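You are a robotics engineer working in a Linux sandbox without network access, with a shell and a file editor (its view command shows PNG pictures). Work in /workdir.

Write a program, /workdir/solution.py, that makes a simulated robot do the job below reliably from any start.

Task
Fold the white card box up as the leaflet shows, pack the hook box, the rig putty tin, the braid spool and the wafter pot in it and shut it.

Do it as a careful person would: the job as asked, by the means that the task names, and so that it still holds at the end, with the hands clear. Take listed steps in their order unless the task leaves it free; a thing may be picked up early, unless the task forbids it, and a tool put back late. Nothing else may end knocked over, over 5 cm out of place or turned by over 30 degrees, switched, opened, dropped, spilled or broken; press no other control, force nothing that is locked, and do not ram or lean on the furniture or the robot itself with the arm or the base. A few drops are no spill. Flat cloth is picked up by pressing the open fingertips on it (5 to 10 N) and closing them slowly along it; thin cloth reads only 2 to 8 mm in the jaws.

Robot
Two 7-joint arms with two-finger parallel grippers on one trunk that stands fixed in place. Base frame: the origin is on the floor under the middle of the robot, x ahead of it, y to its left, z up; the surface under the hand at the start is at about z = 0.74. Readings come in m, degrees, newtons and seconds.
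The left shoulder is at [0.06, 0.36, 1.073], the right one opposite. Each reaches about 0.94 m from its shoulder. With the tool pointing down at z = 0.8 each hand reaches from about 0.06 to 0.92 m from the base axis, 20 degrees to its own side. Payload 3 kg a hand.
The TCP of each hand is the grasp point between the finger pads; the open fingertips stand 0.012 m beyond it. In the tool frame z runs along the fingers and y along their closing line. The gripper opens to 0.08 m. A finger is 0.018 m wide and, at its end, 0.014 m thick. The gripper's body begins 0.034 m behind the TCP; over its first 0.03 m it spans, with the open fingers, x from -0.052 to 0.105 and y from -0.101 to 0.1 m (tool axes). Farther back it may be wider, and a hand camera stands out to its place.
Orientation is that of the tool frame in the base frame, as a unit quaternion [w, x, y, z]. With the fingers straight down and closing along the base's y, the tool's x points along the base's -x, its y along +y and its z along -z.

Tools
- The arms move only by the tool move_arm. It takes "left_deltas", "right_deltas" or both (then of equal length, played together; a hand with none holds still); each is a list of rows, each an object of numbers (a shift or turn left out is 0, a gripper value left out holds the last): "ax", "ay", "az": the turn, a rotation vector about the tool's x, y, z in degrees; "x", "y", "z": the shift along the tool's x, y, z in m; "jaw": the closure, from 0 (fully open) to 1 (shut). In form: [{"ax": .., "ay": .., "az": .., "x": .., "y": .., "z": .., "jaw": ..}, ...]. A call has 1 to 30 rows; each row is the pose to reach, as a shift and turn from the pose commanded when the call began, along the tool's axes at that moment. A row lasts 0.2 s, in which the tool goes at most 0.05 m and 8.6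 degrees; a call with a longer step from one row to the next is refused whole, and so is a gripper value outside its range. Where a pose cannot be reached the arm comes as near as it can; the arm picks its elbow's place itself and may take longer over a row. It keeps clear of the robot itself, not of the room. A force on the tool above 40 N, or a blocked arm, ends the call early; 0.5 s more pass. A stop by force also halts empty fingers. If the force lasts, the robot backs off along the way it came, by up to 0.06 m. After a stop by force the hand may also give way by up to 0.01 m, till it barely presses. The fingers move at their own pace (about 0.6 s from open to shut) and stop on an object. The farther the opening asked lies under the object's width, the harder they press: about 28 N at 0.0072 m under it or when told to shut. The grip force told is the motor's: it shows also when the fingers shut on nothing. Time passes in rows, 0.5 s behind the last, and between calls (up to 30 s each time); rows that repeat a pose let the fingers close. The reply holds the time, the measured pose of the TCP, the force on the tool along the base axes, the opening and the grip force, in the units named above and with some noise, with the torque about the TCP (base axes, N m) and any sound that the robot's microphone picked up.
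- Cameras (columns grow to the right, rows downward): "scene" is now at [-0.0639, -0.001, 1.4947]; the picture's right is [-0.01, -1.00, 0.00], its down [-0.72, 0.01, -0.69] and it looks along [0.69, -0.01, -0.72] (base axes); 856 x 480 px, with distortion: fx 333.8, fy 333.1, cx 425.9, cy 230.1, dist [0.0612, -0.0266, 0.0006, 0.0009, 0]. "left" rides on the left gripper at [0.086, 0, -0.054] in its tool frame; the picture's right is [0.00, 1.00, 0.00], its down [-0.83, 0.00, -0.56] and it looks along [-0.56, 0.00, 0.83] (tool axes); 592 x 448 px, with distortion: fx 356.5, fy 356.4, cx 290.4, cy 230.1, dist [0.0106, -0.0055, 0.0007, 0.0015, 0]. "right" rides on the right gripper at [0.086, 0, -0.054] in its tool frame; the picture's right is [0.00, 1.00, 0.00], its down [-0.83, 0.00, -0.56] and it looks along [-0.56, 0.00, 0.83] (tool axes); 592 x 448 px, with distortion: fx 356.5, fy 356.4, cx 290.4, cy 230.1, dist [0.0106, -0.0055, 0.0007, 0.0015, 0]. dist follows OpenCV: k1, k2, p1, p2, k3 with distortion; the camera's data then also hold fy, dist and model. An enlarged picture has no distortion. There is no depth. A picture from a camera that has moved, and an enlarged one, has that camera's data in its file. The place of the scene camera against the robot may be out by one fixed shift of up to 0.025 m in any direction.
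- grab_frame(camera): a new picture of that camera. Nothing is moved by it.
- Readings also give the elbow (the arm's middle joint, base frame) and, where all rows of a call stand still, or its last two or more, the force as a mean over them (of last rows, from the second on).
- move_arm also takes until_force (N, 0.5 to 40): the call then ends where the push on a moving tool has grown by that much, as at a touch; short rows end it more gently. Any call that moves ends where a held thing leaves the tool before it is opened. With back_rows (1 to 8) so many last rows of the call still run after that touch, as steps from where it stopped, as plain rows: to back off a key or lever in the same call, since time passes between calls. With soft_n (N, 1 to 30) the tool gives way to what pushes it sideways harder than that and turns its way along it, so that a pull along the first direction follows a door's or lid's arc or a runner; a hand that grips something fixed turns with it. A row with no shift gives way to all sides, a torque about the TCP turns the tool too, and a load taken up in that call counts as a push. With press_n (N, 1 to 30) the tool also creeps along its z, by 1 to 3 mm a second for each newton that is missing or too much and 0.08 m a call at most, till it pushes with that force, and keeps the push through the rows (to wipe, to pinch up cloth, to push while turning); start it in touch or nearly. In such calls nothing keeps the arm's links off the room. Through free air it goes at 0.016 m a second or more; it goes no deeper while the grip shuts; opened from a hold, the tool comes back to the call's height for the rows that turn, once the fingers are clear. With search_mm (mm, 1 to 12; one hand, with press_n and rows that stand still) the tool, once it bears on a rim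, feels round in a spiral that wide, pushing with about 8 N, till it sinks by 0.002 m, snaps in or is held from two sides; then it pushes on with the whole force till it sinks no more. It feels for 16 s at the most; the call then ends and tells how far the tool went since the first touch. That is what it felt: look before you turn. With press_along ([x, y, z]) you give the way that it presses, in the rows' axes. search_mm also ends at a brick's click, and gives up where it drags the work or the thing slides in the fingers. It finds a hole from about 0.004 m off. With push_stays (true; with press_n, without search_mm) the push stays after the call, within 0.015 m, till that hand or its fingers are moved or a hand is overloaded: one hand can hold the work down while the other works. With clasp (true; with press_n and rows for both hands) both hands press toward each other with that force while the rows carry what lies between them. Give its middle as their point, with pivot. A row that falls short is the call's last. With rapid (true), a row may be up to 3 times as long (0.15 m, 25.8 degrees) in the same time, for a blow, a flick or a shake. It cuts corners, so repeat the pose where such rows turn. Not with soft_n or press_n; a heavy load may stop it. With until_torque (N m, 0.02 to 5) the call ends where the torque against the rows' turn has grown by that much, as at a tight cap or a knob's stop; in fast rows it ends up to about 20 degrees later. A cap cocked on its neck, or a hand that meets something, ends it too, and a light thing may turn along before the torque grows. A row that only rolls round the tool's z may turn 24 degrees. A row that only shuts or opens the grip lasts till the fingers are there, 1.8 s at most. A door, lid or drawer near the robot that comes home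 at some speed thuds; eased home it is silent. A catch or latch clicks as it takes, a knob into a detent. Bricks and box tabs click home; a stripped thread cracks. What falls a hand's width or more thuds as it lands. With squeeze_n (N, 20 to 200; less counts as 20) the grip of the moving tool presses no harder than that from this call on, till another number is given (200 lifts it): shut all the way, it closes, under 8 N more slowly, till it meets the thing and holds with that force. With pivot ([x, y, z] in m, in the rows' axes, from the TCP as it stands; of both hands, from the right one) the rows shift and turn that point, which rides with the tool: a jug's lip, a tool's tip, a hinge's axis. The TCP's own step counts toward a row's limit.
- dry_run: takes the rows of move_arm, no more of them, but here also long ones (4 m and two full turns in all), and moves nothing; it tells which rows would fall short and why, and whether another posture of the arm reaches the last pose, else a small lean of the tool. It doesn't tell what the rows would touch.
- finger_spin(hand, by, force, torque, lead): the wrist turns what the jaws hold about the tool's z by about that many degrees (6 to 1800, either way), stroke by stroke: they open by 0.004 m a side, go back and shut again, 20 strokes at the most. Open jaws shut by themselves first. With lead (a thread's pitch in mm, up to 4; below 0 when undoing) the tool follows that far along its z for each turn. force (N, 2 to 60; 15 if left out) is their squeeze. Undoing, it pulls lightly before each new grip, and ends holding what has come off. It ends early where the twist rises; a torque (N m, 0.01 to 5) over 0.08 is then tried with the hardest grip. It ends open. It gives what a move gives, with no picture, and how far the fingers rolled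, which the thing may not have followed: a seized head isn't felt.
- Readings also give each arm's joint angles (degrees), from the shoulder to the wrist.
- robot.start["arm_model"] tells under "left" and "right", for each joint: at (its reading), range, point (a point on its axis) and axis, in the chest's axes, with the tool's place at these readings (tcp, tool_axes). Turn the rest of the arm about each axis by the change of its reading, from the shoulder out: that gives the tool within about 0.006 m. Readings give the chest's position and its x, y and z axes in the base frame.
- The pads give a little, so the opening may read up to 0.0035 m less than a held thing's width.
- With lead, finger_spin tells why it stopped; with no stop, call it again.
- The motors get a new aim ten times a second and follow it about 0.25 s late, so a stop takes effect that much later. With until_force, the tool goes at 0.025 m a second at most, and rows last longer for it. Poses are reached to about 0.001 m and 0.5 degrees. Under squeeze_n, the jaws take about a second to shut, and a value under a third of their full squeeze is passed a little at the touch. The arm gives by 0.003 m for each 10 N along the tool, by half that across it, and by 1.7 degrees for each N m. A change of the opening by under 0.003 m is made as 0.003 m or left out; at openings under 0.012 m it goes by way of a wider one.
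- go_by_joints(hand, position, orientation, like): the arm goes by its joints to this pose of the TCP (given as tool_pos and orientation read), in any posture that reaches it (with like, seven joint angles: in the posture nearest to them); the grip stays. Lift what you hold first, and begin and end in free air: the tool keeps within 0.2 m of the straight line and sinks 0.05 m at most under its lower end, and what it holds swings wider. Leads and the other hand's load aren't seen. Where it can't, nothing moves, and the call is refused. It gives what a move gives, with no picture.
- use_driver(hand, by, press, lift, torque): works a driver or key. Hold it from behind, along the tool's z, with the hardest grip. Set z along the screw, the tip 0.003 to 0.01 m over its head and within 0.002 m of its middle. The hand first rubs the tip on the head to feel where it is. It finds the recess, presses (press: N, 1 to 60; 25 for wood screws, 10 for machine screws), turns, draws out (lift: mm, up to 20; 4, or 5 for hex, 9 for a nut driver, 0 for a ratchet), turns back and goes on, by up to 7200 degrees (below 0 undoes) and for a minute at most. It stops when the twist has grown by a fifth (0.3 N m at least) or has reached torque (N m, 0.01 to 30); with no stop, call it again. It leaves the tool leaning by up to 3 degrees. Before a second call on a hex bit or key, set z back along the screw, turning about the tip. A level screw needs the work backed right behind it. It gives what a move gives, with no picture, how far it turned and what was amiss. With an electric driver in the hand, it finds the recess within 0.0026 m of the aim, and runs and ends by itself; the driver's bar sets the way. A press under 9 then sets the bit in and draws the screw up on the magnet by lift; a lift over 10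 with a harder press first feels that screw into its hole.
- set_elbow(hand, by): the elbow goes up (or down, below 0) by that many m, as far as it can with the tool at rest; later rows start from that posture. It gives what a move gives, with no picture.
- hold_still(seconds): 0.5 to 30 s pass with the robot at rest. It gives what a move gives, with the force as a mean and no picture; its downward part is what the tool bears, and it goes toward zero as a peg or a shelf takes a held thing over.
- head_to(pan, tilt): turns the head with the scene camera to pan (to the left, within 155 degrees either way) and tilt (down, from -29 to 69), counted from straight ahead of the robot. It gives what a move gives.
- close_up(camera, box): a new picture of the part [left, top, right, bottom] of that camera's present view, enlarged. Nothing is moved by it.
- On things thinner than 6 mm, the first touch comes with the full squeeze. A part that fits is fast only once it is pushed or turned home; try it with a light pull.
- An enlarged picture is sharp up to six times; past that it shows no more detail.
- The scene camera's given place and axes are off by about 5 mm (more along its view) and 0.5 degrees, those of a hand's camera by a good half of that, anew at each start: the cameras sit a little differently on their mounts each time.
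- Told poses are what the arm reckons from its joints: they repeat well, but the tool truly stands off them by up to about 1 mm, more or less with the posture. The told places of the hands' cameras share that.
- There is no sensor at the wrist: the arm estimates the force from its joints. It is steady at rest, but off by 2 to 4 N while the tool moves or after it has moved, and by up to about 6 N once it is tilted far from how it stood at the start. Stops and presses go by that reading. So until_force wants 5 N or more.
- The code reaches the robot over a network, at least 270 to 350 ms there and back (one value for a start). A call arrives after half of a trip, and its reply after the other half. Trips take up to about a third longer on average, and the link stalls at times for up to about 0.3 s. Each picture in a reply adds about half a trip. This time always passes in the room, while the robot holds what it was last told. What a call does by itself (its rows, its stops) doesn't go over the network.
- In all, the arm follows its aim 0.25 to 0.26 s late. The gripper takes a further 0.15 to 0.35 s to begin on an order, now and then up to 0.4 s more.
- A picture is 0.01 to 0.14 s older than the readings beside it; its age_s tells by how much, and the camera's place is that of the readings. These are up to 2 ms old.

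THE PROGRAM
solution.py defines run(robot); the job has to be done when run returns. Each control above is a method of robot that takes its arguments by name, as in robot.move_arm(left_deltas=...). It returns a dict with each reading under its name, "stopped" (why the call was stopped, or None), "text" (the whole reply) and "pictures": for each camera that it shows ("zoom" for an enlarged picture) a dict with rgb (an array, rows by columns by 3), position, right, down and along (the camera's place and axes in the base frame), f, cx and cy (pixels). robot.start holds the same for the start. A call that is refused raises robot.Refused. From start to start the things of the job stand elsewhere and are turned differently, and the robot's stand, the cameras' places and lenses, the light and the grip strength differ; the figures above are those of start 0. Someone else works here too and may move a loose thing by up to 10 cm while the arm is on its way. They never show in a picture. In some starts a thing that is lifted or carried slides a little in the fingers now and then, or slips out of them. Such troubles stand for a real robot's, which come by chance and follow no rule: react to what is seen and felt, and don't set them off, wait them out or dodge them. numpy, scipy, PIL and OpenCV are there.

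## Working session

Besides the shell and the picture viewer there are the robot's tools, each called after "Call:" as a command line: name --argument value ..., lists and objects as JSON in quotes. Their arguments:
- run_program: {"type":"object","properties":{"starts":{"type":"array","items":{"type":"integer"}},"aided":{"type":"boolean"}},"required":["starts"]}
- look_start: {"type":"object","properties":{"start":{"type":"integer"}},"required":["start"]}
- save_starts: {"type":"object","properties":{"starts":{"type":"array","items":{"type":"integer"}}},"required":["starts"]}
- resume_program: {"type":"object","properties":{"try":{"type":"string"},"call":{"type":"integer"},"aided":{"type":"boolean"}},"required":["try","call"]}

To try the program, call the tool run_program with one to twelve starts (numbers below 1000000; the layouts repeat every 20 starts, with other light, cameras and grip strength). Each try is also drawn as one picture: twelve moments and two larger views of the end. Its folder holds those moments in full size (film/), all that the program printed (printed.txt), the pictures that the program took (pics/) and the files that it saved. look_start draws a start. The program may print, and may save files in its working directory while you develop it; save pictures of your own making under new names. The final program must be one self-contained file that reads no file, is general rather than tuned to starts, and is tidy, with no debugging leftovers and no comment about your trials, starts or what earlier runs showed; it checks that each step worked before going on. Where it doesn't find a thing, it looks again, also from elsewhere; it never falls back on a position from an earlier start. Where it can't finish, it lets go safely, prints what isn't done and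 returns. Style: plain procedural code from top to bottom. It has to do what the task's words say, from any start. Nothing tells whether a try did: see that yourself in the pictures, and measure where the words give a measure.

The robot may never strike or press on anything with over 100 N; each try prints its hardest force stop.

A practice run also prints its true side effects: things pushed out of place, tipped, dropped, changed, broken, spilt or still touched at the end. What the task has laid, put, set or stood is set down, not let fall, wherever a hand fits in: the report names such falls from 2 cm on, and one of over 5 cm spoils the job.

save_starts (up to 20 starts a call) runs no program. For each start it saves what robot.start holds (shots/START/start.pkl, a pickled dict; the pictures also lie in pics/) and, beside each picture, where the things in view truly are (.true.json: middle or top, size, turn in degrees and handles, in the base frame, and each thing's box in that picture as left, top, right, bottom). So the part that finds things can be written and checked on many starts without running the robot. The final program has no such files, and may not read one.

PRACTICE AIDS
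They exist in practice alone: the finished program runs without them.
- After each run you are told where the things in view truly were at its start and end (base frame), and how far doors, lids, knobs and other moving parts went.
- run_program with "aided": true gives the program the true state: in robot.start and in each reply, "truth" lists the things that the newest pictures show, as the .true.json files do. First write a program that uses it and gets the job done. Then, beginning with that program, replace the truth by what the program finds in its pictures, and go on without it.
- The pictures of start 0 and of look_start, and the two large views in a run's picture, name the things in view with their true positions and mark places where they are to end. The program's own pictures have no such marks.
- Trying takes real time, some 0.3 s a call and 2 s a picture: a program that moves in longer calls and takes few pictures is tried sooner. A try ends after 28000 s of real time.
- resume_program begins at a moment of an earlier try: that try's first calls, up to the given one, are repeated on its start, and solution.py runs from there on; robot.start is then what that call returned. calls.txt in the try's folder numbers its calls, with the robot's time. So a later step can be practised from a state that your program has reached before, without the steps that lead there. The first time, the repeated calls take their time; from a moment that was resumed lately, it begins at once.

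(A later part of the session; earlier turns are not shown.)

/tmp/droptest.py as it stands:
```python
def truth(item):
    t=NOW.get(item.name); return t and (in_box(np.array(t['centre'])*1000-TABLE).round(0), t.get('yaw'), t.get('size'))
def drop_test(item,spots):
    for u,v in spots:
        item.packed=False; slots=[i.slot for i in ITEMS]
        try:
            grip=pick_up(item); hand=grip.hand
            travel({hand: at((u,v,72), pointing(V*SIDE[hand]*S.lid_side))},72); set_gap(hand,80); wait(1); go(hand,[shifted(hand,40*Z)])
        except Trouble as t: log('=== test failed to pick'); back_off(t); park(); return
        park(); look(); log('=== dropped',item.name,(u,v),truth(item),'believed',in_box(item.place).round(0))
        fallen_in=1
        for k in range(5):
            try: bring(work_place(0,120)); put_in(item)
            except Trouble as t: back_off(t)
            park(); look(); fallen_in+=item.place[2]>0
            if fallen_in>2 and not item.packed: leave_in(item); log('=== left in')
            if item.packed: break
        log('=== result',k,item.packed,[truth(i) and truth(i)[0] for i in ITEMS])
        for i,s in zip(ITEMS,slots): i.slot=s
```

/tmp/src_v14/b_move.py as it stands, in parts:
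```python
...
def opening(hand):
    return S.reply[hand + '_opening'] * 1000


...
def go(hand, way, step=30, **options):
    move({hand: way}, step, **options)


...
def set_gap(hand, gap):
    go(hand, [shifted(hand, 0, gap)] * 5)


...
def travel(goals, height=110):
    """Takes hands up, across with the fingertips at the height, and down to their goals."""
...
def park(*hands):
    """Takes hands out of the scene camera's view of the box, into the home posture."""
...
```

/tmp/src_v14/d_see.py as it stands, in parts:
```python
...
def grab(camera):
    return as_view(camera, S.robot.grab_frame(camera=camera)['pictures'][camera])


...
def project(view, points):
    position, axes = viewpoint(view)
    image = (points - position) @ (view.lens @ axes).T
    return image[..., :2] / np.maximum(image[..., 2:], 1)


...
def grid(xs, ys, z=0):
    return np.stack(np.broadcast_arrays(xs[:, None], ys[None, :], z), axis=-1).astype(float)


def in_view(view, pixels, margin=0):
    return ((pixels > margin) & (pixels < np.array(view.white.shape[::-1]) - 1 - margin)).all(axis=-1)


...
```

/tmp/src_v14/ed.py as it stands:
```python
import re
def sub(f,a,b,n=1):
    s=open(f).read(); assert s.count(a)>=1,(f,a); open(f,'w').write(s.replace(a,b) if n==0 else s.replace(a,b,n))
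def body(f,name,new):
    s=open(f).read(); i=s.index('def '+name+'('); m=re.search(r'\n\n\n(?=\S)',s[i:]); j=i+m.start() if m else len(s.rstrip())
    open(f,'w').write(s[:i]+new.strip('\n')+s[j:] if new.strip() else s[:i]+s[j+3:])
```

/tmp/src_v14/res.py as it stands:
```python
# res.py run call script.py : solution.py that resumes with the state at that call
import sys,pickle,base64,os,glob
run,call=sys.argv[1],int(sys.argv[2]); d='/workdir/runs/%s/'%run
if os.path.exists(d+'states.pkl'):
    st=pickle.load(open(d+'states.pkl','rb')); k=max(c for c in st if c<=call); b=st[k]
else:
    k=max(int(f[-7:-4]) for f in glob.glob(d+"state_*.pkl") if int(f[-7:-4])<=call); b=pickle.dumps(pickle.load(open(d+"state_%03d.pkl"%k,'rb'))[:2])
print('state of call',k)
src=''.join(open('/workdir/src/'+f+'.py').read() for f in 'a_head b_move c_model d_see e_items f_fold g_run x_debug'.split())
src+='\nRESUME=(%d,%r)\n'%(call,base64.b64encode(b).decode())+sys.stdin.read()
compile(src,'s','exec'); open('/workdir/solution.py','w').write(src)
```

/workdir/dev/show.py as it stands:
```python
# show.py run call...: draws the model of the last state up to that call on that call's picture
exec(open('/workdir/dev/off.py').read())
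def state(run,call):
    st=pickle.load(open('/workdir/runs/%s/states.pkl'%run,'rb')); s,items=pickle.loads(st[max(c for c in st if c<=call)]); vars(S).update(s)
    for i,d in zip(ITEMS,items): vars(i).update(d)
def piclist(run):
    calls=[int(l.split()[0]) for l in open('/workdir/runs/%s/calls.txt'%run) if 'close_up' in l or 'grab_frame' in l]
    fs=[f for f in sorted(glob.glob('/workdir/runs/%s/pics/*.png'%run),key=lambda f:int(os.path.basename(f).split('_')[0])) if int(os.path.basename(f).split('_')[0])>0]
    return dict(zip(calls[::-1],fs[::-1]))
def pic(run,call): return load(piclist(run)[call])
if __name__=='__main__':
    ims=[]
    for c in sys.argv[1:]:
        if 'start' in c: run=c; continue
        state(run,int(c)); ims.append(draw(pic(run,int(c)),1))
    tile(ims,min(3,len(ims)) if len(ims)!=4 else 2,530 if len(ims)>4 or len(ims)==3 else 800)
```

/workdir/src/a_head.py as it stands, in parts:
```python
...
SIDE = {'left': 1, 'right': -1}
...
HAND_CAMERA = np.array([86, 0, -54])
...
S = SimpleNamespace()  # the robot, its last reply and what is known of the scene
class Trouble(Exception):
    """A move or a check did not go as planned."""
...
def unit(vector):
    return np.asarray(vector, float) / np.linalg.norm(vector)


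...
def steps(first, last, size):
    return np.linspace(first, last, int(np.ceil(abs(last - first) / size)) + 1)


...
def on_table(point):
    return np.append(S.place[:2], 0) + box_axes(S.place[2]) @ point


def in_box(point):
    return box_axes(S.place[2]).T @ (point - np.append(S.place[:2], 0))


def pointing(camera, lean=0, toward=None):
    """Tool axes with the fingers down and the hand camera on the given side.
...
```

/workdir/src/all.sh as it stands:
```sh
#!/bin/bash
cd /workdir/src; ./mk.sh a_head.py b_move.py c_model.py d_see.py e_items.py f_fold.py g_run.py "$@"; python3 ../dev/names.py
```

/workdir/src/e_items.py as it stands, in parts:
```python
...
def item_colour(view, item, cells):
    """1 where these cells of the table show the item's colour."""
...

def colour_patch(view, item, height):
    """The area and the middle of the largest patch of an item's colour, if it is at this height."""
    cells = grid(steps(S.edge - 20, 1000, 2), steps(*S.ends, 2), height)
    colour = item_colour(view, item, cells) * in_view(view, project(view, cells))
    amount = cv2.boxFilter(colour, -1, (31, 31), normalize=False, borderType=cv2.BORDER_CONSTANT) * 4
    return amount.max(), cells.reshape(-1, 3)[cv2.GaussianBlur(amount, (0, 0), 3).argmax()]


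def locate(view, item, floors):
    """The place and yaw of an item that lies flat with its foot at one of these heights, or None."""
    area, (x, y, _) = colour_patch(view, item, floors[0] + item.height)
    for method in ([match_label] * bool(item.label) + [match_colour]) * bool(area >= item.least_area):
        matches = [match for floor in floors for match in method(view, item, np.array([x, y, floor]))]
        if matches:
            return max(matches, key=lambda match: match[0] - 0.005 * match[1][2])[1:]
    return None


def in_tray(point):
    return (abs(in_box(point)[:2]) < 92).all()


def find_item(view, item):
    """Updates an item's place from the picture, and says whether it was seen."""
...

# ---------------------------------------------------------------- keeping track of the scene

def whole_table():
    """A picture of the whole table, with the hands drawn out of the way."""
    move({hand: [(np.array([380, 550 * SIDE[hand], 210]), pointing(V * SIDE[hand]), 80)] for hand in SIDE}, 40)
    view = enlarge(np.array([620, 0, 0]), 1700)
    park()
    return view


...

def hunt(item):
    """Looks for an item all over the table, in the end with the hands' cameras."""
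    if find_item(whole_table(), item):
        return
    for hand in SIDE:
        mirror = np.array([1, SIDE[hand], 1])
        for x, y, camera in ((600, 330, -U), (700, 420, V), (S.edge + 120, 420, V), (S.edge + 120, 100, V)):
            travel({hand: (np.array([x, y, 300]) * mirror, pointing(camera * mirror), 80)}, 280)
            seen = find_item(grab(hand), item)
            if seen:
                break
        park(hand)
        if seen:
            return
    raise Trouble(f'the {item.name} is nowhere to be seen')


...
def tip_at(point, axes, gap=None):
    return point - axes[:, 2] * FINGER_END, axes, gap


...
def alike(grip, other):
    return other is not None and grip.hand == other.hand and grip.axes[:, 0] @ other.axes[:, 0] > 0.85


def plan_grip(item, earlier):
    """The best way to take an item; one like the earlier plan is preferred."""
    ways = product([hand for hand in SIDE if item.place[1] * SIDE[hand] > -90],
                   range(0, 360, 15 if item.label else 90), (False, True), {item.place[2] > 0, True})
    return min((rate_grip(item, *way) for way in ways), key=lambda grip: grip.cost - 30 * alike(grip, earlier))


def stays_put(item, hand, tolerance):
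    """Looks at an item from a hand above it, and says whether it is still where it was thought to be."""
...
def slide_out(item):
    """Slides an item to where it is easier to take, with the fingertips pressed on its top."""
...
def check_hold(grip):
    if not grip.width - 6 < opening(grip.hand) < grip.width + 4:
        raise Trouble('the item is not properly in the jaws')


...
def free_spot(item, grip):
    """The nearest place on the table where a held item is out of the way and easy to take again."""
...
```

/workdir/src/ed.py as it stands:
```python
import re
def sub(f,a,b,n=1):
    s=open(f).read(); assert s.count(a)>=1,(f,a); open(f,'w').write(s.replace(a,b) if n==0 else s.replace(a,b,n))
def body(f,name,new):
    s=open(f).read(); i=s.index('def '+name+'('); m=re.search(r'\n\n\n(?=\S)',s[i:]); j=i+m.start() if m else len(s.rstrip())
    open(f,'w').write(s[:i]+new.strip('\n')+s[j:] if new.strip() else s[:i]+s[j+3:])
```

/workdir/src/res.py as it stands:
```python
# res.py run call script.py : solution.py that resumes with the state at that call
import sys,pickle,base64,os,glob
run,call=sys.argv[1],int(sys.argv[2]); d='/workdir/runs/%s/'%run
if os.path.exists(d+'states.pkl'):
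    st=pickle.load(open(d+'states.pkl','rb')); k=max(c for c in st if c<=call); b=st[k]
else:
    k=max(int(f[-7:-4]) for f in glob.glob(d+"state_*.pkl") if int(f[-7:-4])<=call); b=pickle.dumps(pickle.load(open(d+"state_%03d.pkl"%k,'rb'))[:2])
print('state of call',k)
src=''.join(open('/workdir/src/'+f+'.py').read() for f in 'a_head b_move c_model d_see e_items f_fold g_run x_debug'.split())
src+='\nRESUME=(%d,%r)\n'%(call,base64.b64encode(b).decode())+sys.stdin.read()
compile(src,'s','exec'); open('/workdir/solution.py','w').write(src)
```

```bash
cd /workdir/src; python3 - <<'E'
from ed import *
f='e_items.py'
body(f,'colour_patch','''def colour_patch(view, item, height):
    """The area and the middle of the largest patch of an item's colour, if that is at this height."""
    cells = grid(steps(S.edge - 20, 1000, 2), steps(*S.ends, 2), height)
    colour = item_colour(view, item, cells) * in_view(view, project(view, cells))
    amount = cv2.boxFilter(colour, -1, (31, 31), normalize=False, borderType=cv2.BORDER_CONSTANT) * 4
    peak = cells.reshape(-1, 3)[cv2.GaussianBlur(amount, (0, 0), 3).argmax()]
    near = (abs(cells - peak) < 45).all(axis=2)
    return amount.max(), np.average(cells[near], axis=0, weights=colour[near] + 1e-6)
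''')
body(f,'locate','''def locate(view, item, floors):
    """The place and yaw of an item that lies flat with its foot at one of these heights, or None."""
    area, (x, y, _) = colour_patch(view, item, floors[0] + item.height)
    if area < item.least_area:
        return None
    for method in [match_label] * bool(item.label) + [match_colour]:
        matches = [match for floor in floors for match in method(view, item, np.array([x, y, floor]))]
        if matches:
            return max(matches, key=lambda match: match[0] - 0.005 * match[1][2])[1:]
    return None
''')
sub(f,'''# ---------------------------------------------------------------- keeping track of the scene
''','''def find_roughly(views, item):
    """Takes an item whose shape cannot be made out to be where its colour shows most."""
    area, middle = max((colour_patch(view, item, 30) for view in views), key=lambda patch: patch[0])
    if area < item.least_area:
        raise Trouble(f'the {item.name} is nowhere to be seen')
    item.place, item.yaw = middle * [1, 1, 0], S.place[2]
    if S.locked and in_tray(middle):
        item.place = on_table(np.clip(in_box(middle), (-78, -68, 3), (78, 68, 3)))


# ---------------------------------------------------------------- keeping track of the scene
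''')
body(f,'hunt','''def hunt(item):
    """Looks for an item all over the table, in the end with the hands' cameras."""
    views = [whole_table()]
    if find_item(views[0], item):
        return
    for hand in SIDE:
        mirror = np.array([1, SIDE[hand], 1])
        for x, y, camera in ((600, 330, -U), (700, 420, V), (S.edge + 120, 420, V), (S.edge + 120, 100, V)):
            travel({hand: (np.array([x, y, 300]) * mirror, pointing(camera * mirror), 80)}, 280)
            views.append(grab(hand))
            if find_item(views[-1], item):
                park(hand)
                return
        park(hand)
    find_roughly(views, item)
''')
body(f,'pick_up','''def lay_flat(item):
    """Takes an item that leans or stands on edge to a free spot, and pushes it over there."""
    grip = plan_grip(item, None)
    hand, aslant = grip.hand, pointing(grip.axes[:, 0], -20)
    travel({hand: (item.place + 200 * Z - aslant @ HAND_CAMERA, aslant, 80)}, S.overhead)
    find_roughly([grab(hand)], item)
    park(hand)
    grip = plan_grip(item, grip)
    hand, axes = grip.hand, grip.axes
    travel({hand: tip_at(item.place + 85 * Z, axes, grip.gap)}, S.overhead)
    with suppress(Trouble):
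        go(hand, [tip_at(item.place + 14 * Z, axes)], 5, until_force=7)
    set_gap(hand, 0)
    if opening(hand) < 12:
        raise Trouble(f'the jaws missed the {item.name}')
    # an item that is held by its faces falls along the closing line, any other across it
    sweep = 50 * unit(axes[:, int(opening(hand) < 33)] * [1, 1, 0])
    spot = free_spot(item, grip)
    travel({hand: tip_at(spot + 60 * Z, axes)}, 105)
    with suppress(Trouble):
        go(hand, [tip_at(spot + 7 * Z, axes)], 5, until_force=7)
    item.place = spot
    set_gap(hand, 80)
    go(hand, [tip_at(spot + 75 * Z, axes), tip_at(spot + 75 * Z + sweep, axes, 0)], 10)
    go(hand, [tip_at(spot + (item.width - 10) * Z + side * sweep, axes) for side in (1, -0.6)], 8, until_force=14)


def pick_up(item):
    """Takes an item, with looks at it on the way down, and returns the grip."""
    grip = plan_grip(item, None)
    for _ in range(4):
        for _ in range(2):
            if not grip.easy and not item.place[2]:
                slide_out(item)
                grip = plan_grip(item, None)
        rough, hand = grip, grip.hand
        travel({hand: tip_at(item.place + 85 * Z, grip.axes, grip.gap)}, S.overhead)
        steady = stays_put(item, hand, 12)
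        grip, aim = plan_grip(item, rough), item.place
        if steady and alike(grip, rough):
            if aim[2] and not grip.fits:
                raise Trouble(f'there is no room for the fingers beside the {item.name}')
            go(hand, [tip_at(aim + (item.height + 8) * Z, grip.axes, grip.gap)], 15, until_force=14)
            if stays_put(item, hand, 7):
                break
            grip = plan_grip(item, grip)
        if not alike(grip, rough):
            park(hand)
    else:
        park()
        lay_flat(item)
        raise Trouble(f'the {item.name} did not lie flat')
    go(hand, [tip_at(aim + grip.height * Z, grip.axes)], 5, until_force=14)
    set_gap(hand, 0)
    check_hold(grip)
    return grip
''')
E
sed -i "s/t.get('yaw'), t.get('size'))/t.get('tilt'))/" /tmp/droptest.py; head -3 ../runs/092*/log.txt | cut -c1-150; grep "===" ../runs/09[012]*/log.txt | cut -c1-200; (cat /tmp/droptest.py; echo "def main(): look(); drop_test(ITEMS[3],[(-35,-82)])") | python3 res.py 084_start114 351
```

```text
[353] LOOK t=872 [542.5  -1.6 -89.9] err [-0.5  0.4  0.1] sup 0.93 back=32 flap=63 be+=86 w+=92 be-=86 w-=96
[356] item stays_put left wafter pot (array([573.1, 321.2,   0. ]), 0) err (array([-1.9,  2.2]), 'dz 0', '')
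[357]   pick_up<drop_test F [ -31. -322.   34.] F[1. 0. 0.] o80  fron=90 top=82 inne=98 lid=2 flap=63 fe+=90 w+=95 s-=90 fe-=90 w-=94
../runs/090_start114/log.txt:[368] === dropped wafter pot (-35, -6) (array([-32.,  52.,  16.]), -93.0, [0.052, 0.052, 0.026]) believed [-32.  51.   3.]
../runs/092_start114/log.txt:[368] === dropped wafter pot (0, -38) (array([  9., -36.,  34.]), 90.0, [0.052, 0.052, 0.026]) believed [ -6. -37.   3.]
../runs/092_start114/log.txt:[389] === result 0 True [array([37., 40., 12.]), array([ 36., -39.,  12.]), array([-35., -38.,  12.]), array([-36.,  40.,  16.])]
../runs/092_start114/log.txt:[404] === dropped wafter pot (-30, -74) (array([-30., -67.,  45.]), 9.0, [0.052, 0.052, 0.026]) believed [-36.  39.   3.]
../runs/092_start114/log.txt:[612] === left in
../runs/092_start114/log.txt:[612] === result 1 True [array([37., 40., 12.]), array([ 36., -39.,  12.]), array([-35., -37.,  12.]), array([-30., -67.,  45.])]
../runs/092_start114/log.txt:[712] === test failed to pick
state of call 351
```

```bash
cd /workdir/src; (cat /tmp/droptest.py; echo "def main(): look(); drop_test(ITEMS[3],[(0,-38),(-30,-74),(-88,30),(-35,80)])") | python3 res.py 084_start114 351
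```

```text
state of call 351
```

Call:
resume_program --try "084_start114" --call 351 --aided true

```text
start 114: the program ran to its end; ended at 1881 s after 463 calls; force stops 0; side effects: none; picture: runs/098_start114/film.png
truly, at the start (base frame, m): white card box middle [0.675, 0.026, 0.741], turned -166.0 degrees; hook box middle [0.733, -0.436, 0.749], turned -46.0 degrees; white card box inside top [0.675, 0.024, 0.743], turned -166.0 degrees; rig putty tin middle [0.613, -0.476, 0.749], turned 104.0 degrees; braid spool middle [0.757, 0.359, 0.749], turned 12.0 degrees; wafter pot middle [0.572, 0.282, 0.753], turned 105.0 degrees; white card box right lid wing middle [0.621, -0.229, 0.741], turned to 0.0 degrees (shut 90.0, open 0.0); white card box inner wall middle [0.633, 0.198, 0.741], turned to -0.0 degrees (shut 90.0, open 0.0); white card box wall top middle [0.64, 0.17, 0.741], turned to -0.0 degrees (shut 90.0, open 0.0); white card box lid flap middle [0.756, -0.304, 0.741], turned to 0.0 degrees (shut 90.0, open 0.0); white card box lid middle [0.73, -0.199, 0.741], turned to 0.0 degrees (shut 90.0, open 0.0); white card box front wall middle [0.647, 0.141, 0.741], turned to -0.0 degrees (shut 90.0, open 0.0); white card box right back ear middle [0.584, -0.118, 0.741], turned to 0.0 degrees (shut 90.0, open 0.0); white card box right front ear middle [0.528, 0.111, 0.741], turned to -0.0 degrees (shut 90.0, open 0.0); white card box back wall middle [0.703, -0.089, 0.741], turned to -0.0 degrees (shut 90.0, open 0.0); white card box left front ear middle [0.766, 0.169, 0.741], turned to -0.0 degrees (shut 90.0, open 0.0)
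truly, at the end (base frame, m): white card box middle [0.543, -0.002, 0.741], turned -180.0 degrees; hook box middle [0.506, -0.042, 0.752], turned 0.0 degrees; white card box inside top [0.543, -0.004, 0.743], turned -180.0 degrees; rig putty tin middle [0.506, 0.037, 0.752], turned -179.0 degrees; braid spool middle [0.579, 0.036, 0.752], turned -4.0 degrees; wafter pot middle [0.762, 0.09, 0.766], turned 3.0 degrees; white card box lid flap middle [0.544, -0.285, 0.881], turned to 62.8 degrees (shut 90.0, open 0.0); white card box right lid wing middle [0.454, -0.206, 0.833], turned to 94.7 degrees (shut 90.0, open 0.0); white card box lid middle [0.544, -0.213, 0.813], turned to 1.7 degrees (shut 90.0, open 0.0); white card box left lid wing middle [0.635, -0.205, 0.833], turned to 93.9 degrees (shut 90.0, open 0.0); white card box wall top middle [0.542, 0.086, 0.795], turned to 81.6 degrees (shut 90.0, open 0.0); white card box back wall middle [0.543, -0.117, 0.755], turned to 30.0 degrees (shut 90.0, open 0.0); white card box right back ear middle [0.476, -0.093, 0.769], turned to 85.8 degrees (shut 90.0, open 0.0); white card box front wall middle [0.542, 0.09, 0.768], turned to 89.5 degrees (shut 90.0, open 0.0); white card box right front ear middle [0.475, 0.086, 0.769], turned to 89.6 degrees (shut 90.0, open 0.0); white card box inner wall middle [0.542, 0.083, 0.769], turned to 97.5 degrees (shut 90.0, open 0.0)
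truly, parts that move: white card box right lid wing turns from 90 (shut) to 0 (open) degrees: 0 at the start, 0 to 160.1 on the way, 94.7 at the end; white card box inner wall turns from 90 (shut) to 0 (open) degrees: -0 at the start, -0 to 117.6 on the way, 97.5 at the end; white card box wall top turns from 90 (shut) to 0 (open) degrees: -0 at the start, -0 to 81.8 on the way, 81.6 at the end; white card box lid flap turns from 90 (shut) to 0 (open) degrees: 0 at the start, 0 to 108.5 on the way, 62.8 at the end; white card box lid turns from 90 (shut) to 0 (open) degrees: 0 at the start, -0.1 to 14.3 on the way, 1.7 at the end; white card box front wall turns from 90 (shut) to 0 (open) degrees: -0 at the start, -0.1 to 91.2 on the way, 89.5 at the end; white card box right back ear turns from 90 (shut) to 0 (open) degrees: 0 at the start, -43.5 to 146.5 on the way, 85.8 at the end; white card box right front ear turns from 90 (shut) to 0 (open) degrees: -0 at the start, -43.5 to 146.1 on the way, 89.6 at the end
Backing off: the wafter pot did not lie flat
Backing off: the left hand fell short of its aim
Backing off: the left hand fell short of its aim
Backing off: the left hand fell short of its aim
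Backing off: the left hand fell short of its aim
Backing off: the left hand fell short of its aim
```

```bash
cd /workdir; grep -E "===|TROUBLE|lay_flat|END" runs/098*/log.txt | cut -c1-170 | head -60
```

```text
[368] === dropped wafter pot (0, -38) (array([ 19., -55.,  34.]), 0) believed [  6. -57.   3.]
[389] === result 0 True [array([37., 40., 12.]), array([ 36., -39.,  12.]), array([-36., -38.,  12.]), array([-36.,  40.,  16.])]
[404] === dropped wafter pot (-30, -74) (array([-36., -68.,  45.]), 79) believed [-24. -37.   3.]
[455]   lay_flat<pick_up F [-38. -69.  26.] F[-0.  1.  4.] o62  
[456]   set_gap<lay_flat F [-37. -68.  27.] F[-0.  0.  5.] o50  
[459]   lay_flat<pick_up F [-219. -141.    8.] F[-2.  2.  2.] o50  
[460]   set_gap<lay_flat F [-218. -141.    6.] F[2. 0. 0.] o80  
[461]   lay_flat<pick_up F [-218. -191.   74.] F[-1. -0. -1.] o0  
[462]   lay_flat<pick_up F [-218. -111.   41.] F[-1.  0. -3.] o0  
[462] TROUBLE the wafter pot did not lie flat
[523] TROUBLE the left hand fell short of its aim
[595] TROUBLE the left hand fell short of its aim
[667] TROUBLE the left hand fell short of its aim
[739] TROUBLE the left hand fell short of its aim
[743] === result 4 False [array([37., 41., 12.]), array([ 36., -38.,  12.]), array([-37., -37.,  12.]), array([-220.,  -90.,   26.])]
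[811] === test failed to pick
[811] TROUBLE the left hand fell short of its aim
[814] END cpu 17
```

```bash
cd /workdir/src; python3 - <<'E'
from ed import *
f='e_items.py'
body(f,'lay_flat','''def lay_flat(item):
    """Takes an item that leans or stands on edge to a free spot, and tips it over there."""
    hand, aslant = plan_grip(item, None).hand, pointing(U, -20)
    travel({hand: (item.place + 200 * Z - aslant @ HAND_CAMERA, aslant, 80)}, S.overhead)
    find_roughly([grab(hand)], item)
    park(hand)
    grip = plan_grip(item, None)
    hand, axes = grip.hand, grip.axes
    travel({hand: tip_at(item.place + 85 * Z, axes, grip.gap)}, S.overhead)
    with suppress(Trouble):
        go(hand, [tip_at(item.place + 14 * Z, axes)], 5, until_force=7)
    set_gap(hand, 0)
    if opening(hand) < 12:
        raise Trouble(f'the jaws missed the {item.name}')
    # an item that is held by its faces falls along the closing line, any other across it
    along = unit(axes[:, int(opening(hand) < 33)] * [1, 1, 0])
    spot = free_spot(item, grip)
    travel({hand: tip_at(spot + 60 * Z, axes)}, 105)
    with suppress(Trouble):
        go(hand, [tip_at(spot + 7 * Z, axes)], 5, until_force=7)
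    item.place = spot
    set_gap(hand, 80)
    go(hand, [tip_at(spot + 75 * Z, axes), tip_at(spot + 75 * Z - 50 * along, axes, 0)], 10)
    # the fingertips rise as they push, or the item would only slide
    go(hand, [tip_at(spot + ahead * along + height * Z, axes) for ahead, height in ((-50, 10), (-38, 10), (22, 62))],
       4, until_force=14)
''')
E
(cat /tmp/droptest.py; echo "def main(): look(); drop_test(ITEMS[3],[(0,-38),(-30,-74)])") | python3 res.py 084_start114 351
```

```text
state of call 351
```

Call:
resume_program --try "084_start114" --call 351 --aided true

```text
start 114: the program ran to its end; ended at 1637 s after 369 calls; force stops 0; side effects: none; picture: runs/099_start114/film.png
truly, at the start (base frame, m): white card box middle [0.675, 0.026, 0.741], turned -166.0 degrees; hook box middle [0.733, -0.436, 0.749], turned -46.0 degrees; white card box inside top [0.675, 0.024, 0.743], turned -166.0 degrees; rig putty tin middle [0.613, -0.476, 0.749], turned 104.0 degrees; braid spool middle [0.757, 0.359, 0.749], turned 12.0 degrees; wafter pot middle [0.572, 0.282, 0.753], turned 105.0 degrees; white card box right lid wing middle [0.621, -0.229, 0.741], turned to 0.0 degrees (shut 90.0, open 0.0); white card box inner wall middle [0.633, 0.198, 0.741], turned to -0.0 degrees (shut 90.0, open 0.0); white card box wall top middle [0.64, 0.17, 0.741], turned to -0.0 degrees (shut 90.0, open 0.0); white card box lid flap middle [0.756, -0.304, 0.741], turned to 0.0 degrees (shut 90.0, open 0.0); white card box lid middle [0.73, -0.199, 0.741], turned to 0.0 degrees (shut 90.0, open 0.0); white card box front wall middle [0.647, 0.141, 0.741], turned to -0.0 degrees (shut 90.0, open 0.0); white card box right back ear middle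 [0.584, -0.118, 0.741], turned to 0.0 degrees (shut 90.0, open 0.0); white card box right front ear middle [0.528, 0.111, 0.741], turned to -0.0 degrees (shut 90.0, open 0.0); white card box back wall middle [0.703, -0.089, 0.741], turned to -0.0 degrees (shut 90.0, open 0.0); white card box left front ear middle [0.766, 0.169, 0.741], turned to -0.0 degrees (shut 90.0, open 0.0)
truly, at the end (base frame, m): white card box middle [0.543, -0.002, 0.741], turned -180.0 degrees; hook box middle [0.506, -0.041, 0.752], turned 0.0 degrees; white card box inside top [0.543, -0.003, 0.743], turned -180.0 degrees; rig putty tin middle [0.515, 0.036, 0.752], turned 179.0 degrees; braid spool middle [0.61, 0.03, 0.752], turned -13.0 degrees; wafter pot middle [0.561, 0.054, 0.756], turned 86.0 degrees; white card box lid flap middle [0.543, -0.285, 0.88], turned to 62.8 degrees (shut 90.0, open 0.0); white card box right lid wing middle [0.453, -0.205, 0.833], turned to 94.7 degrees (shut 90.0, open 0.0); white card box lid middle [0.543, -0.213, 0.813], turned to 1.6 degrees (shut 90.0, open 0.0); white card box left lid wing middle [0.634, -0.205, 0.833], turned to 93.9 degrees (shut 90.0, open 0.0); white card box wall top middle [0.543, 0.087, 0.795], turned to 81.6 degrees (shut 90.0, open 0.0); white card box back wall middle [0.543, -0.116, 0.755], turned to 29.9 degrees (shut 90.0, open 0.0); white card box right back ear middle [0.475, -0.092, 0.769], turned to 85.8 degrees (shut 90.0, open 0.0); white card box front wall middle [0.543, 0.09, 0.768], turned to 89.5 degrees (shut 90.0, open 0.0); white card box right front ear middle [0.475, 0.087, 0.769], turned to 89.6 degrees (shut 90.0, open 0.0); white card box inner wall middle [0.543, 0.083, 0.769], turned to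 97.5 degrees (shut 90.0, open 0.0)
truly, parts that move: white card box right lid wing turns from 90 (shut) to 0 (open) degrees: 0 at the start, 0 to 94.7 on the way, 94.7 at the end; white card box inner wall turns from 90 (shut) to 0 (open) degrees: -0 at the start, -0 to 97.5 on the way, 97.5 at the end; white card box wall top turns from 90 (shut) to 0 (open) degrees: -0 at the start, -0 to 81.6 on the way, 81.6 at the end; white card box lid flap turns from 90 (shut) to 0 (open) degrees: 0 at the start, 0 to 62.8 on the way, 62.8 at the end; white card box lid turns from 90 (shut) to 0 (open) degrees: 0 at the start, 0 to 1.8 on the way, 1.6 at the end; white card box front wall turns from 90 (shut) to 0 (open) degrees: -0 at the start, -0 to 89.5 on the way, 89.5 at the end; white card box right back ear turns from 90 (shut) to 0 (open) degrees: 0 at the start, 0 to 85.9 on the way, 85.8 at the end; white card box right front ear turns from 90 (shut) to 0 (open) degrees: -0 at the start, -0 to 89.6 on the way, 89.6 at the end
Backing off: the jaws missed the wafter pot
Backing off: the jaws missed the wafter pot
Backing off: there is no free place for the wafter pot
```

```bash
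cd /workdir; grep -E "===|TROUBLE|lay_flat|END" runs/099*/log.txt | cut -c1-170 | head -40
```

```text
[368] === dropped wafter pot (0, -38) (array([ -7., -55.,  26.]), 22) believed [ -31. -323.    0.]
[459]   lay_flat<pick_up F [-10. -49.  57.] F[2. 1. 2.] o80  back=30
[460]   set_gap<lay_flat F [-10. -50.  57.] F[-1.  2.  1.] o0  
[460] TROUBLE the jaws missed the wafter pot
[583]   lay_flat<pick_up F [  2. -45.  57.] F[ 0.  1. -2.] o62  
[584]   set_gap<lay_flat F [  1. -45.  57.] F[ 0.  1. -2.] o0  
[584] TROUBLE the jaws missed the wafter pot
[590] === left in
[590] === result 1 True [array([37., 40., 12.]), array([ 37., -39.,  12.]), array([-54., -36.,  12.]), array([ -7., -57.,  25.])]
[713]   lay_flat<pick_up L [-19. -57.  21.] F[ 0. -0.  2.] o80  
[714] MOVED rig putty tin [ 9. -2.  0.] in move_arm ['set_gap', 'lay_flat', 'pick_up']
[714] MOVED braid spool [12. -4.  0.] in move_arm ['set_gap', 'lay_flat', 'pick_up']
[714] MOVED wafter pot [12. -2. -9.] in move_arm ['set_gap', 'lay_flat', 'pick_up']
[714]   set_gap<lay_flat L [-19. -57.  21.] F[ 0. -1.  2.] o50  
[714] === test failed to pick
[714] TROUBLE there is no free place for the wafter pot
[720] END cpu 20
```

```bash
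cd /workdir/src; python3 - <<'E'
from ed import *
f='e_items.py'
sub(f,"""        item.place = on_table(np.clip(in_box(middle), (-78, -68, 3), (78, 68, 3)))""",
"""        item.place = on_table(np.clip(in_box(middle), (-78, -68, 25), (78, 68, 25)))  # it may lie on the others""")
sub(f,"""    ways = product([hand for hand in SIDE if item.place[1] * SIDE[hand] > -90],
                   range(0, 360, 15 if item.label else 90), (False, True), {item.place[2] > 0, True})""",
"""    hands = [S.front] if item.place[2] else [hand for hand in SIDE if item.place[1] * SIDE[hand] > -90]
    ways = product(hands, range(0, 360, 15 if item.label else 90), (False, True), {item.place[2] > 0, True})""")
sub(f,"""go(hand, [tip_at(item.place + 14 * Z, axes)], 5, until_force=7)""","""go(hand, [tip_at(np.append(item.place[:2], 15), axes)], 5, until_force=7)""")
E
(cat /tmp/droptest.py; echo "def main(): look(); drop_test(ITEMS[3],[(0,-38),(-30,-74),(-88,30)])") | python3 res.py 084_start114 351
```

```text
state of call 351
```

Call:
resume_program --try "084_start114" --call 351 --aided true

```text
start 114: the program ran to its end; ended at 1592 s after 324 calls; force stops 0; side effects: none; picture: runs/100_start114/film.png
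truly, at the start (base frame, m): white card box middle [0.675, 0.026, 0.741], turned -166.0 degrees; hook box middle [0.733, -0.436, 0.749], turned -46.0 degrees; white card box inside top [0.675, 0.024, 0.743], turned -166.0 degrees; rig putty tin middle [0.613, -0.476, 0.749], turned 104.0 degrees; braid spool middle [0.757, 0.359, 0.749], turned 12.0 degrees; wafter pot middle [0.572, 0.282, 0.753], turned 105.0 degrees; white card box right lid wing middle [0.621, -0.229, 0.741], turned to 0.0 degrees (shut 90.0, open 0.0); white card box inner wall middle [0.633, 0.198, 0.741], turned to -0.0 degrees (shut 90.0, open 0.0); white card box wall top middle [0.64, 0.17, 0.741], turned to -0.0 degrees (shut 90.0, open 0.0); white card box lid flap middle [0.756, -0.304, 0.741], turned to 0.0 degrees (shut 90.0, open 0.0); white card box lid middle [0.73, -0.199, 0.741], turned to 0.0 degrees (shut 90.0, open 0.0); white card box front wall middle [0.647, 0.141, 0.741], turned to -0.0 degrees (shut 90.0, open 0.0); white card box right back ear middle [0.584, -0.118, 0.741], turned to 0.0 degrees (shut 90.0, open 0.0); white card box right front ear middle [0.528, 0.111, 0.741], turned to -0.0 degrees (shut 90.0, open 0.0); white card box back wall middle [0.703, -0.089, 0.741], turned to -0.0 degrees (shut 90.0, open 0.0); white card box left front ear middle [0.766, 0.169, 0.741], turned to -0.0 degrees (shut 90.0, open 0.0)
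truly, at the end (base frame, m): white card box middle [0.543, -0.002, 0.741], turned -180.0 degrees; hook box middle [0.506, -0.042, 0.752], turned 0.0 degrees; white card box inside top [0.543, -0.004, 0.743], turned -180.0 degrees; rig putty tin middle [0.508, 0.038, 0.752], turned -177.0 degrees; braid spool middle [0.607, 0.039, 0.752], turned 2.0 degrees; wafter pot middle [0.792, 0.16, 0.753], turned -34.0 degrees; white card box lid flap middle [0.544, -0.285, 0.882], turned to 62.8 degrees (shut 90.0, open 0.0); white card box right lid wing middle [0.454, -0.206, 0.833], turned to 94.7 degrees (shut 90.0, open 0.0); white card box lid middle [0.544, -0.213, 0.814], turned to 1.7 degrees (shut 90.0, open 0.0); white card box left lid wing middle [0.634, -0.205, 0.833], turned to 93.9 degrees (shut 90.0, open 0.0); white card box wall top middle [0.543, 0.086, 0.795], turned to 81.6 degrees (shut 90.0, open 0.0); white card box back wall middle [0.543, -0.117, 0.755], turned to 30.2 degrees (shut 90.0, open 0.0); white card box right back ear middle [0.476, -0.093, 0.769], turned to 85.8 degrees (shut 90.0, open 0.0); white card box front wall middle [0.543, 0.09, 0.768], turned to 89.5 degrees (shut 90.0, open 0.0); white card box right front ear middle [0.475, 0.086, 0.769], turned to 89.6 degrees (shut 90.0, open 0.0); white card box inner wall middle [0.543, 0.083, 0.769], turned to 97.5 degrees (shut 90.0, open 0.0)
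truly, parts that move: white card box right lid wing turns from 90 (shut) to 0 (open) degrees: 0 at the start, 0 to 94.7 on the way, 94.7 at the end; white card box inner wall turns from 90 (shut) to 0 (open) degrees: -0 at the start, -0 to 97.5 on the way, 97.5 at the end; white card box wall top turns from 90 (shut) to 0 (open) degrees: -0 at the start, -0 to 81.6 on the way, 81.6 at the end; white card box lid flap turns from 90 (shut) to 0 (open) degrees: 0 at the start, 0 to 62.8 on the way, 62.8 at the end; white card box lid turns from 90 (shut) to 0 (open) degrees: 0 at the start, 0 to 1.8 on the way, 1.7 at the end; white card box front wall turns from 90 (shut) to 0 (open) degrees: -0 at the start, -0 to 89.5 on the way, 89.5 at the end; white card box right back ear turns from 90 (shut) to 0 (open) degrees: 0 at the start, 0 to 85.9 on the way, 85.8 at the end; white card box right front ear turns from 90 (shut) to 0 (open) degrees: -0 at the start, -0 to 89.6 on the way, 89.6 at the end
Backing off: the wafter pot did not lie flat
Backing off: the wafter pot did not lie flat
Backing off: the wafter pot did not lie flat
```

```bash
cd /workdir; grep -E "===|TROUBLE|lay_flat|END" runs/100*/log.txt | cut -c1-170 | head -40
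```

```text
[368] === dropped wafter pot (0, -38) (array([ -5., -35.,  33.]), 27) believed [-19. -36.   3.]
[414]   lay_flat<pick_up F [-17. -38.  21.] F[-0. -0. -0.] o80  back=30
[415]   set_gap<lay_flat F [-17. -38.  21.] F[-1.  0.  0.] o53  
[418]   lay_flat<pick_up F [-220. -141.   18.] F[-2.  1.  0.] o53  
[419]   set_gap<lay_flat F [-220. -142.   18.] F[-3.  2. -0.] o80  
[420]   lay_flat<pick_up F [-232.  -95.   74.] F[-0.  2.  0.] o0  
[422]   lay_flat<pick_up F [-214. -164.   62.] F[-2.  1.  2.] o0  
[422] TROUBLE the wafter pot did not lie flat
[446] === result 1 True [array([37., 40., 12.]), array([ 33., -40.,  12.]), array([-60., -42.,  12.]), array([-36.,  39.,  16.])]
[461] === dropped wafter pot (-30, -74) (array([-13., -56.,  29.]), 87) believed [-36.  40.   3.]
[552]   lay_flat<pick_up F [-14. -64.  21.] F[ 1.  1. -0.] o80  
[553]   set_gap<lay_flat F [-14. -64.  21.] F[ 1.  2. -1.] o52  
[556]   lay_flat<pick_up F [-221. -141.   18.] F[ 1. -1. -0.] o52  
[557]   set_gap<lay_flat F [-220. -141.   18.] F[-1. -0. -3.] o80  
[558]   lay_flat<pick_up F [-219.  -92.   75.] F[-1. -1. -1.] o0  
[560]   lay_flat<pick_up F [-220. -164.   62.] F[-2.  0. -0.] o0  
[560] TROUBLE the wafter pot did not lie flat
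[587] === result 1 True [array([37., 40., 12.]), array([ 34., -40.,  12.]), array([-65., -41.,  12.]), array([-37.,  35.,  28.])]
[662]   lay_flat<pick_up F [-40.  27.  21.] F[ 2. -1.  1.] o80  
[663] MOVED wafter pot [ 7.  3. -1.] in move_arm ['set_gap', 'lay_flat', 'pick_up']
[663]   set_gap<lay_flat F [-39.  27.  21.] F[-1.  1.  0.] o26  
[664] MOVED wafter pot [179. 169.  83.] in move_arm ['travel', 'lay_flat', 'pick_up']
[665] MOVED wafter pot [  1.   0. -43.] in move_arm ['travel', 'lay_flat', 'pick_up']
[666] MOVED wafter pot [  0.   0. -42.] in move_arm ['lay_flat', 'pick_up', 'drop_test']
[666]   lay_flat<pick_up F [-220. -141.   18.] F[0. 1. 1.] o26  
[667]   set_gap<lay_flat F [-221. -141.   18.] F[0. 1. 1.] o80  
[668]   lay_flat<pick_up F [-185. -106.   75.] F[2. 1. 0.] o0  
[669] MOVED wafter pot [25. 24. -8.] in move_arm ['lay_flat', 'pick_up', 'drop_test']
[670]   lay_flat<pick_up F [-235. -157.   61.] F[-1.  0. -1.] o0  
[670] === test failed to pick
[670] TROUBLE the wafter pot did not lie flat
[675] END cpu 16
```

```bash
cd /workdir; sed -n '/^\[55[2-9]\]/,/^\[590\]/p' runs/100*/log.txt | cut -c1-150 | head -34; python3 dev/show.py 100_start114 $(grep -E "^(56[0-9]|57[0-9]|58[0-6]) .*grab" runs/100*/calls.txt | cut -d' ' -f1 | head -4)
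```

```text
[552] TEXT stopped in row 19 (left hand): the force on the tool changed by as much as was asked; the commanded pose now l
[552]   lay_flat<pick_up F [-14. -64.  21.] F[ 1.  1. -0.] o80  
[553]   set_gap<lay_flat F [-14. -64.  21.] F[ 1.  2. -1.] o52  
[556] TEXT stopped in row 11 (left hand): the force on the tool changed by as much as was asked; the commanded pose now l
[556]   lay_flat<pick_up F [-221. -141.   18.] F[ 1. -1. -0.] o52  
[557]   set_gap<lay_flat F [-220. -141.   18.] F[-1. -0. -3.] o80  
[558]   lay_flat<pick_up F [-219.  -92.   75.] F[-1. -1. -1.] o0  
[560]   lay_flat<pick_up F [-220. -164.   62.] F[-2.  0. -0.] o0  
[560] TROUBLE the wafter pot did not lie flat
[561]   set_gap<back_off F [-219. -164.   62.] F[-2.  1. -0.] o24  
[562]   back_off<back_off F [-219. -163.  102.] F[-1.  0. -0.] o24  
[566] LOOK t=1346 [542.5  -1.4 -89.8] err [-0.5  0.6  0.2] sup 0.93 back=32 flap=63 be+=86 w+=93 be-=86 w-=96
[569] item stays_put left wafter pot (array([756.9, 160.8,   0. ]), 0) err (array([0.9, 0.8]), 'dz 13', '')
[572] item stays_put left wafter pot (array([756.6, 156.4,   0. ]), 0) err (array([ 0.6, -3.6]), 'dz 13', '')
[573]   pick_up<put_in F [-215. -156.   34.] F[-0.  2.  1.] o80  
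[574] item stays_put left wafter pot (array([756.9, 155.4,   0. ]), 0) err (array([ 0.9, -4.6]), 'dz 13', '')
[575]   pick_up<put_in F [-215. -157.    7.] F[ 1.  1. -2.] o80  
[576]   set_gap<pick_up F [-215. -157.    7.] F[ 1.  1. -2.] o54  
[578] confirm left 111 0.55 put_in
[578] item put_in left wafter pot None err ([0.58, -0.036, 0.83], 'dz 12', '')
[579]   set_down<put_in F [-36.  39.  25.] F[-1.  2. -2.] o54  
[580]   set_down<put_in F [-37.  39.  10.] F[-2.  1. -0.] o54  
[581]   set_gap<set_down F [-37.  38.  10.] F[0. 1. 1.] o60  
[582]   set_down<put_in F [-37.  38.  80.] F[-1.  2. -1.] o60  
[583] item set_down left wafter pot (array([579.8, -38.4,   3. ]), 0) err (array([-0.2, -2.4]), 'dz 12', '')
[583] item set_down left wafter pot (array([579.8, -38.4,   3. ]), 0) err (array([-0.2, -2.4]), 'dz 12', '')
[587] LOOK t=1390 [542.5  -1.5 -89.8] err [-0.5  0.5  0.2] sup 0.93 back=32 flap=63 be+=86 w+=92 be-=86 w-=96
[587] === result 1 True [array([37., 40., 12.]), array([ 34., -40.,  12.]), array([-65., -41.,  12.]), array([-37.,  35.,  28.])]
[590] item stays_put left wafter pot None err ([0.58, -0.036, 0.768], 'dz 12', '')
```

View /tmp/m.png

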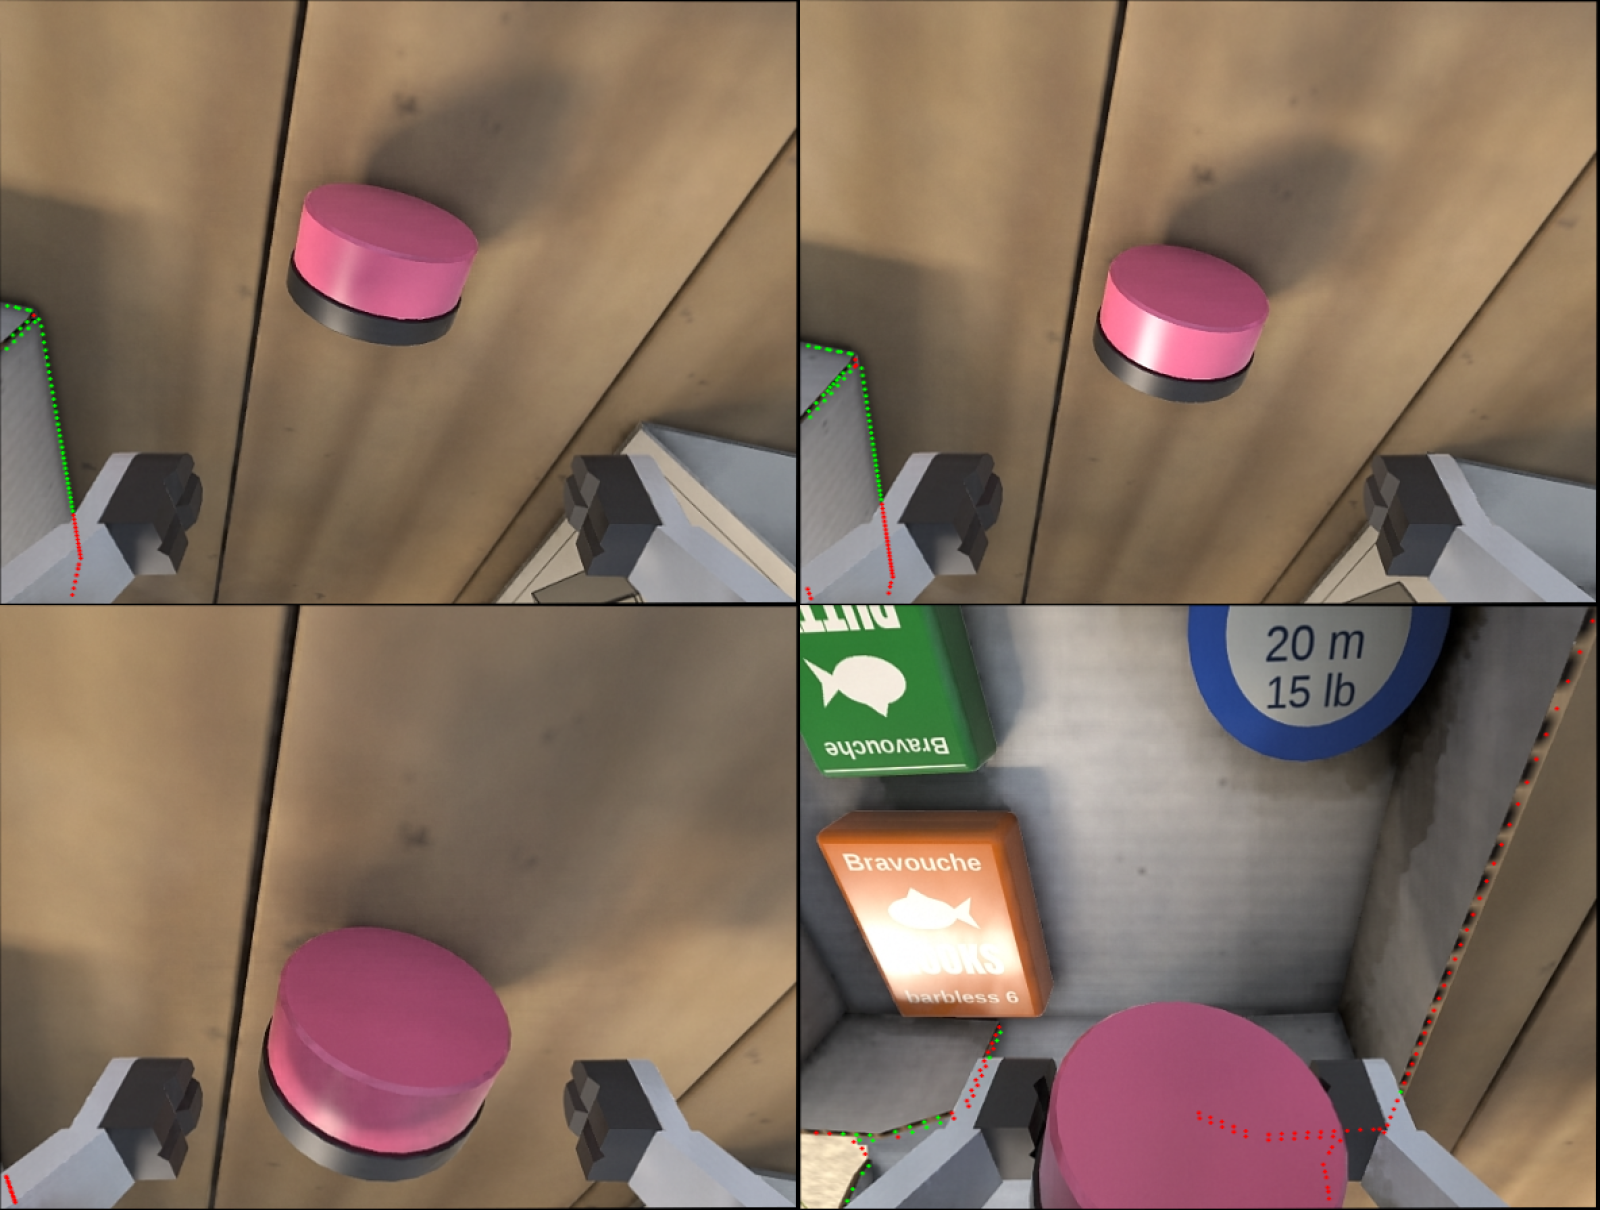

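```bash
cd /workdir; cat dev/show.py | head -30; grep -hE "item .* (left|right|scene) braid" runs/089*/log.txt | cut -c1-110 | head -8; grep -E "grab" runs/089*/calls.txt | tail -8 | tr '\n' ';'
```

```text
# show.py run call...: draws the model of the last state up to that call on that call's picture
exec(open('/workdir/dev/off.py').read())
def state(run,call):
    st=pickle.load(open('/workdir/runs/%s/states.pkl'%run,'rb')); s,items=pickle.loads(st[max(c for c in st if c<=call)]); vars(S).update(s)
    for i,d in zip(ITEMS,items): vars(i).update(d)
def piclist(run):
    calls=[int(l.split()[0]) for l in open('/workdir/runs/%s/calls.txt'%run) if 'close_up' in l or 'grab_frame' in l]
    fs=[f for f in sorted(glob.glob('/workdir/runs/%s/pics/*.png'%run),key=lambda f:int(os.path.basename(f).split('_')[0])) if int(os.path.basename(f).split('_')[0])>0]
    return dict(zip(calls[::-1],fs[::-1]))
def pic(run,call): return load(piclist(run)[call])
if __name__=='__main__':
    ims=[]
    for c in sys.argv[1:]:
        if 'start' in c: run=c; continue
        state(run,int(c)); ims.append(draw(pic(run,int(c)),1))
    tile(ims,min(3,len(ims)) if len(ims)!=4 else 2,530 if len(ims)>4 or len(ims)==3 else 800)
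363 897.7 s grab_frame;376 926.5 s grab_frame;379 934.3 s grab_frame;381 937.8 s grab_frame;385 944.6 s grab_frame;390 954.4 s grab_frame;397 970.7 s grab_frame;399 974.9 s grab_frame;
```

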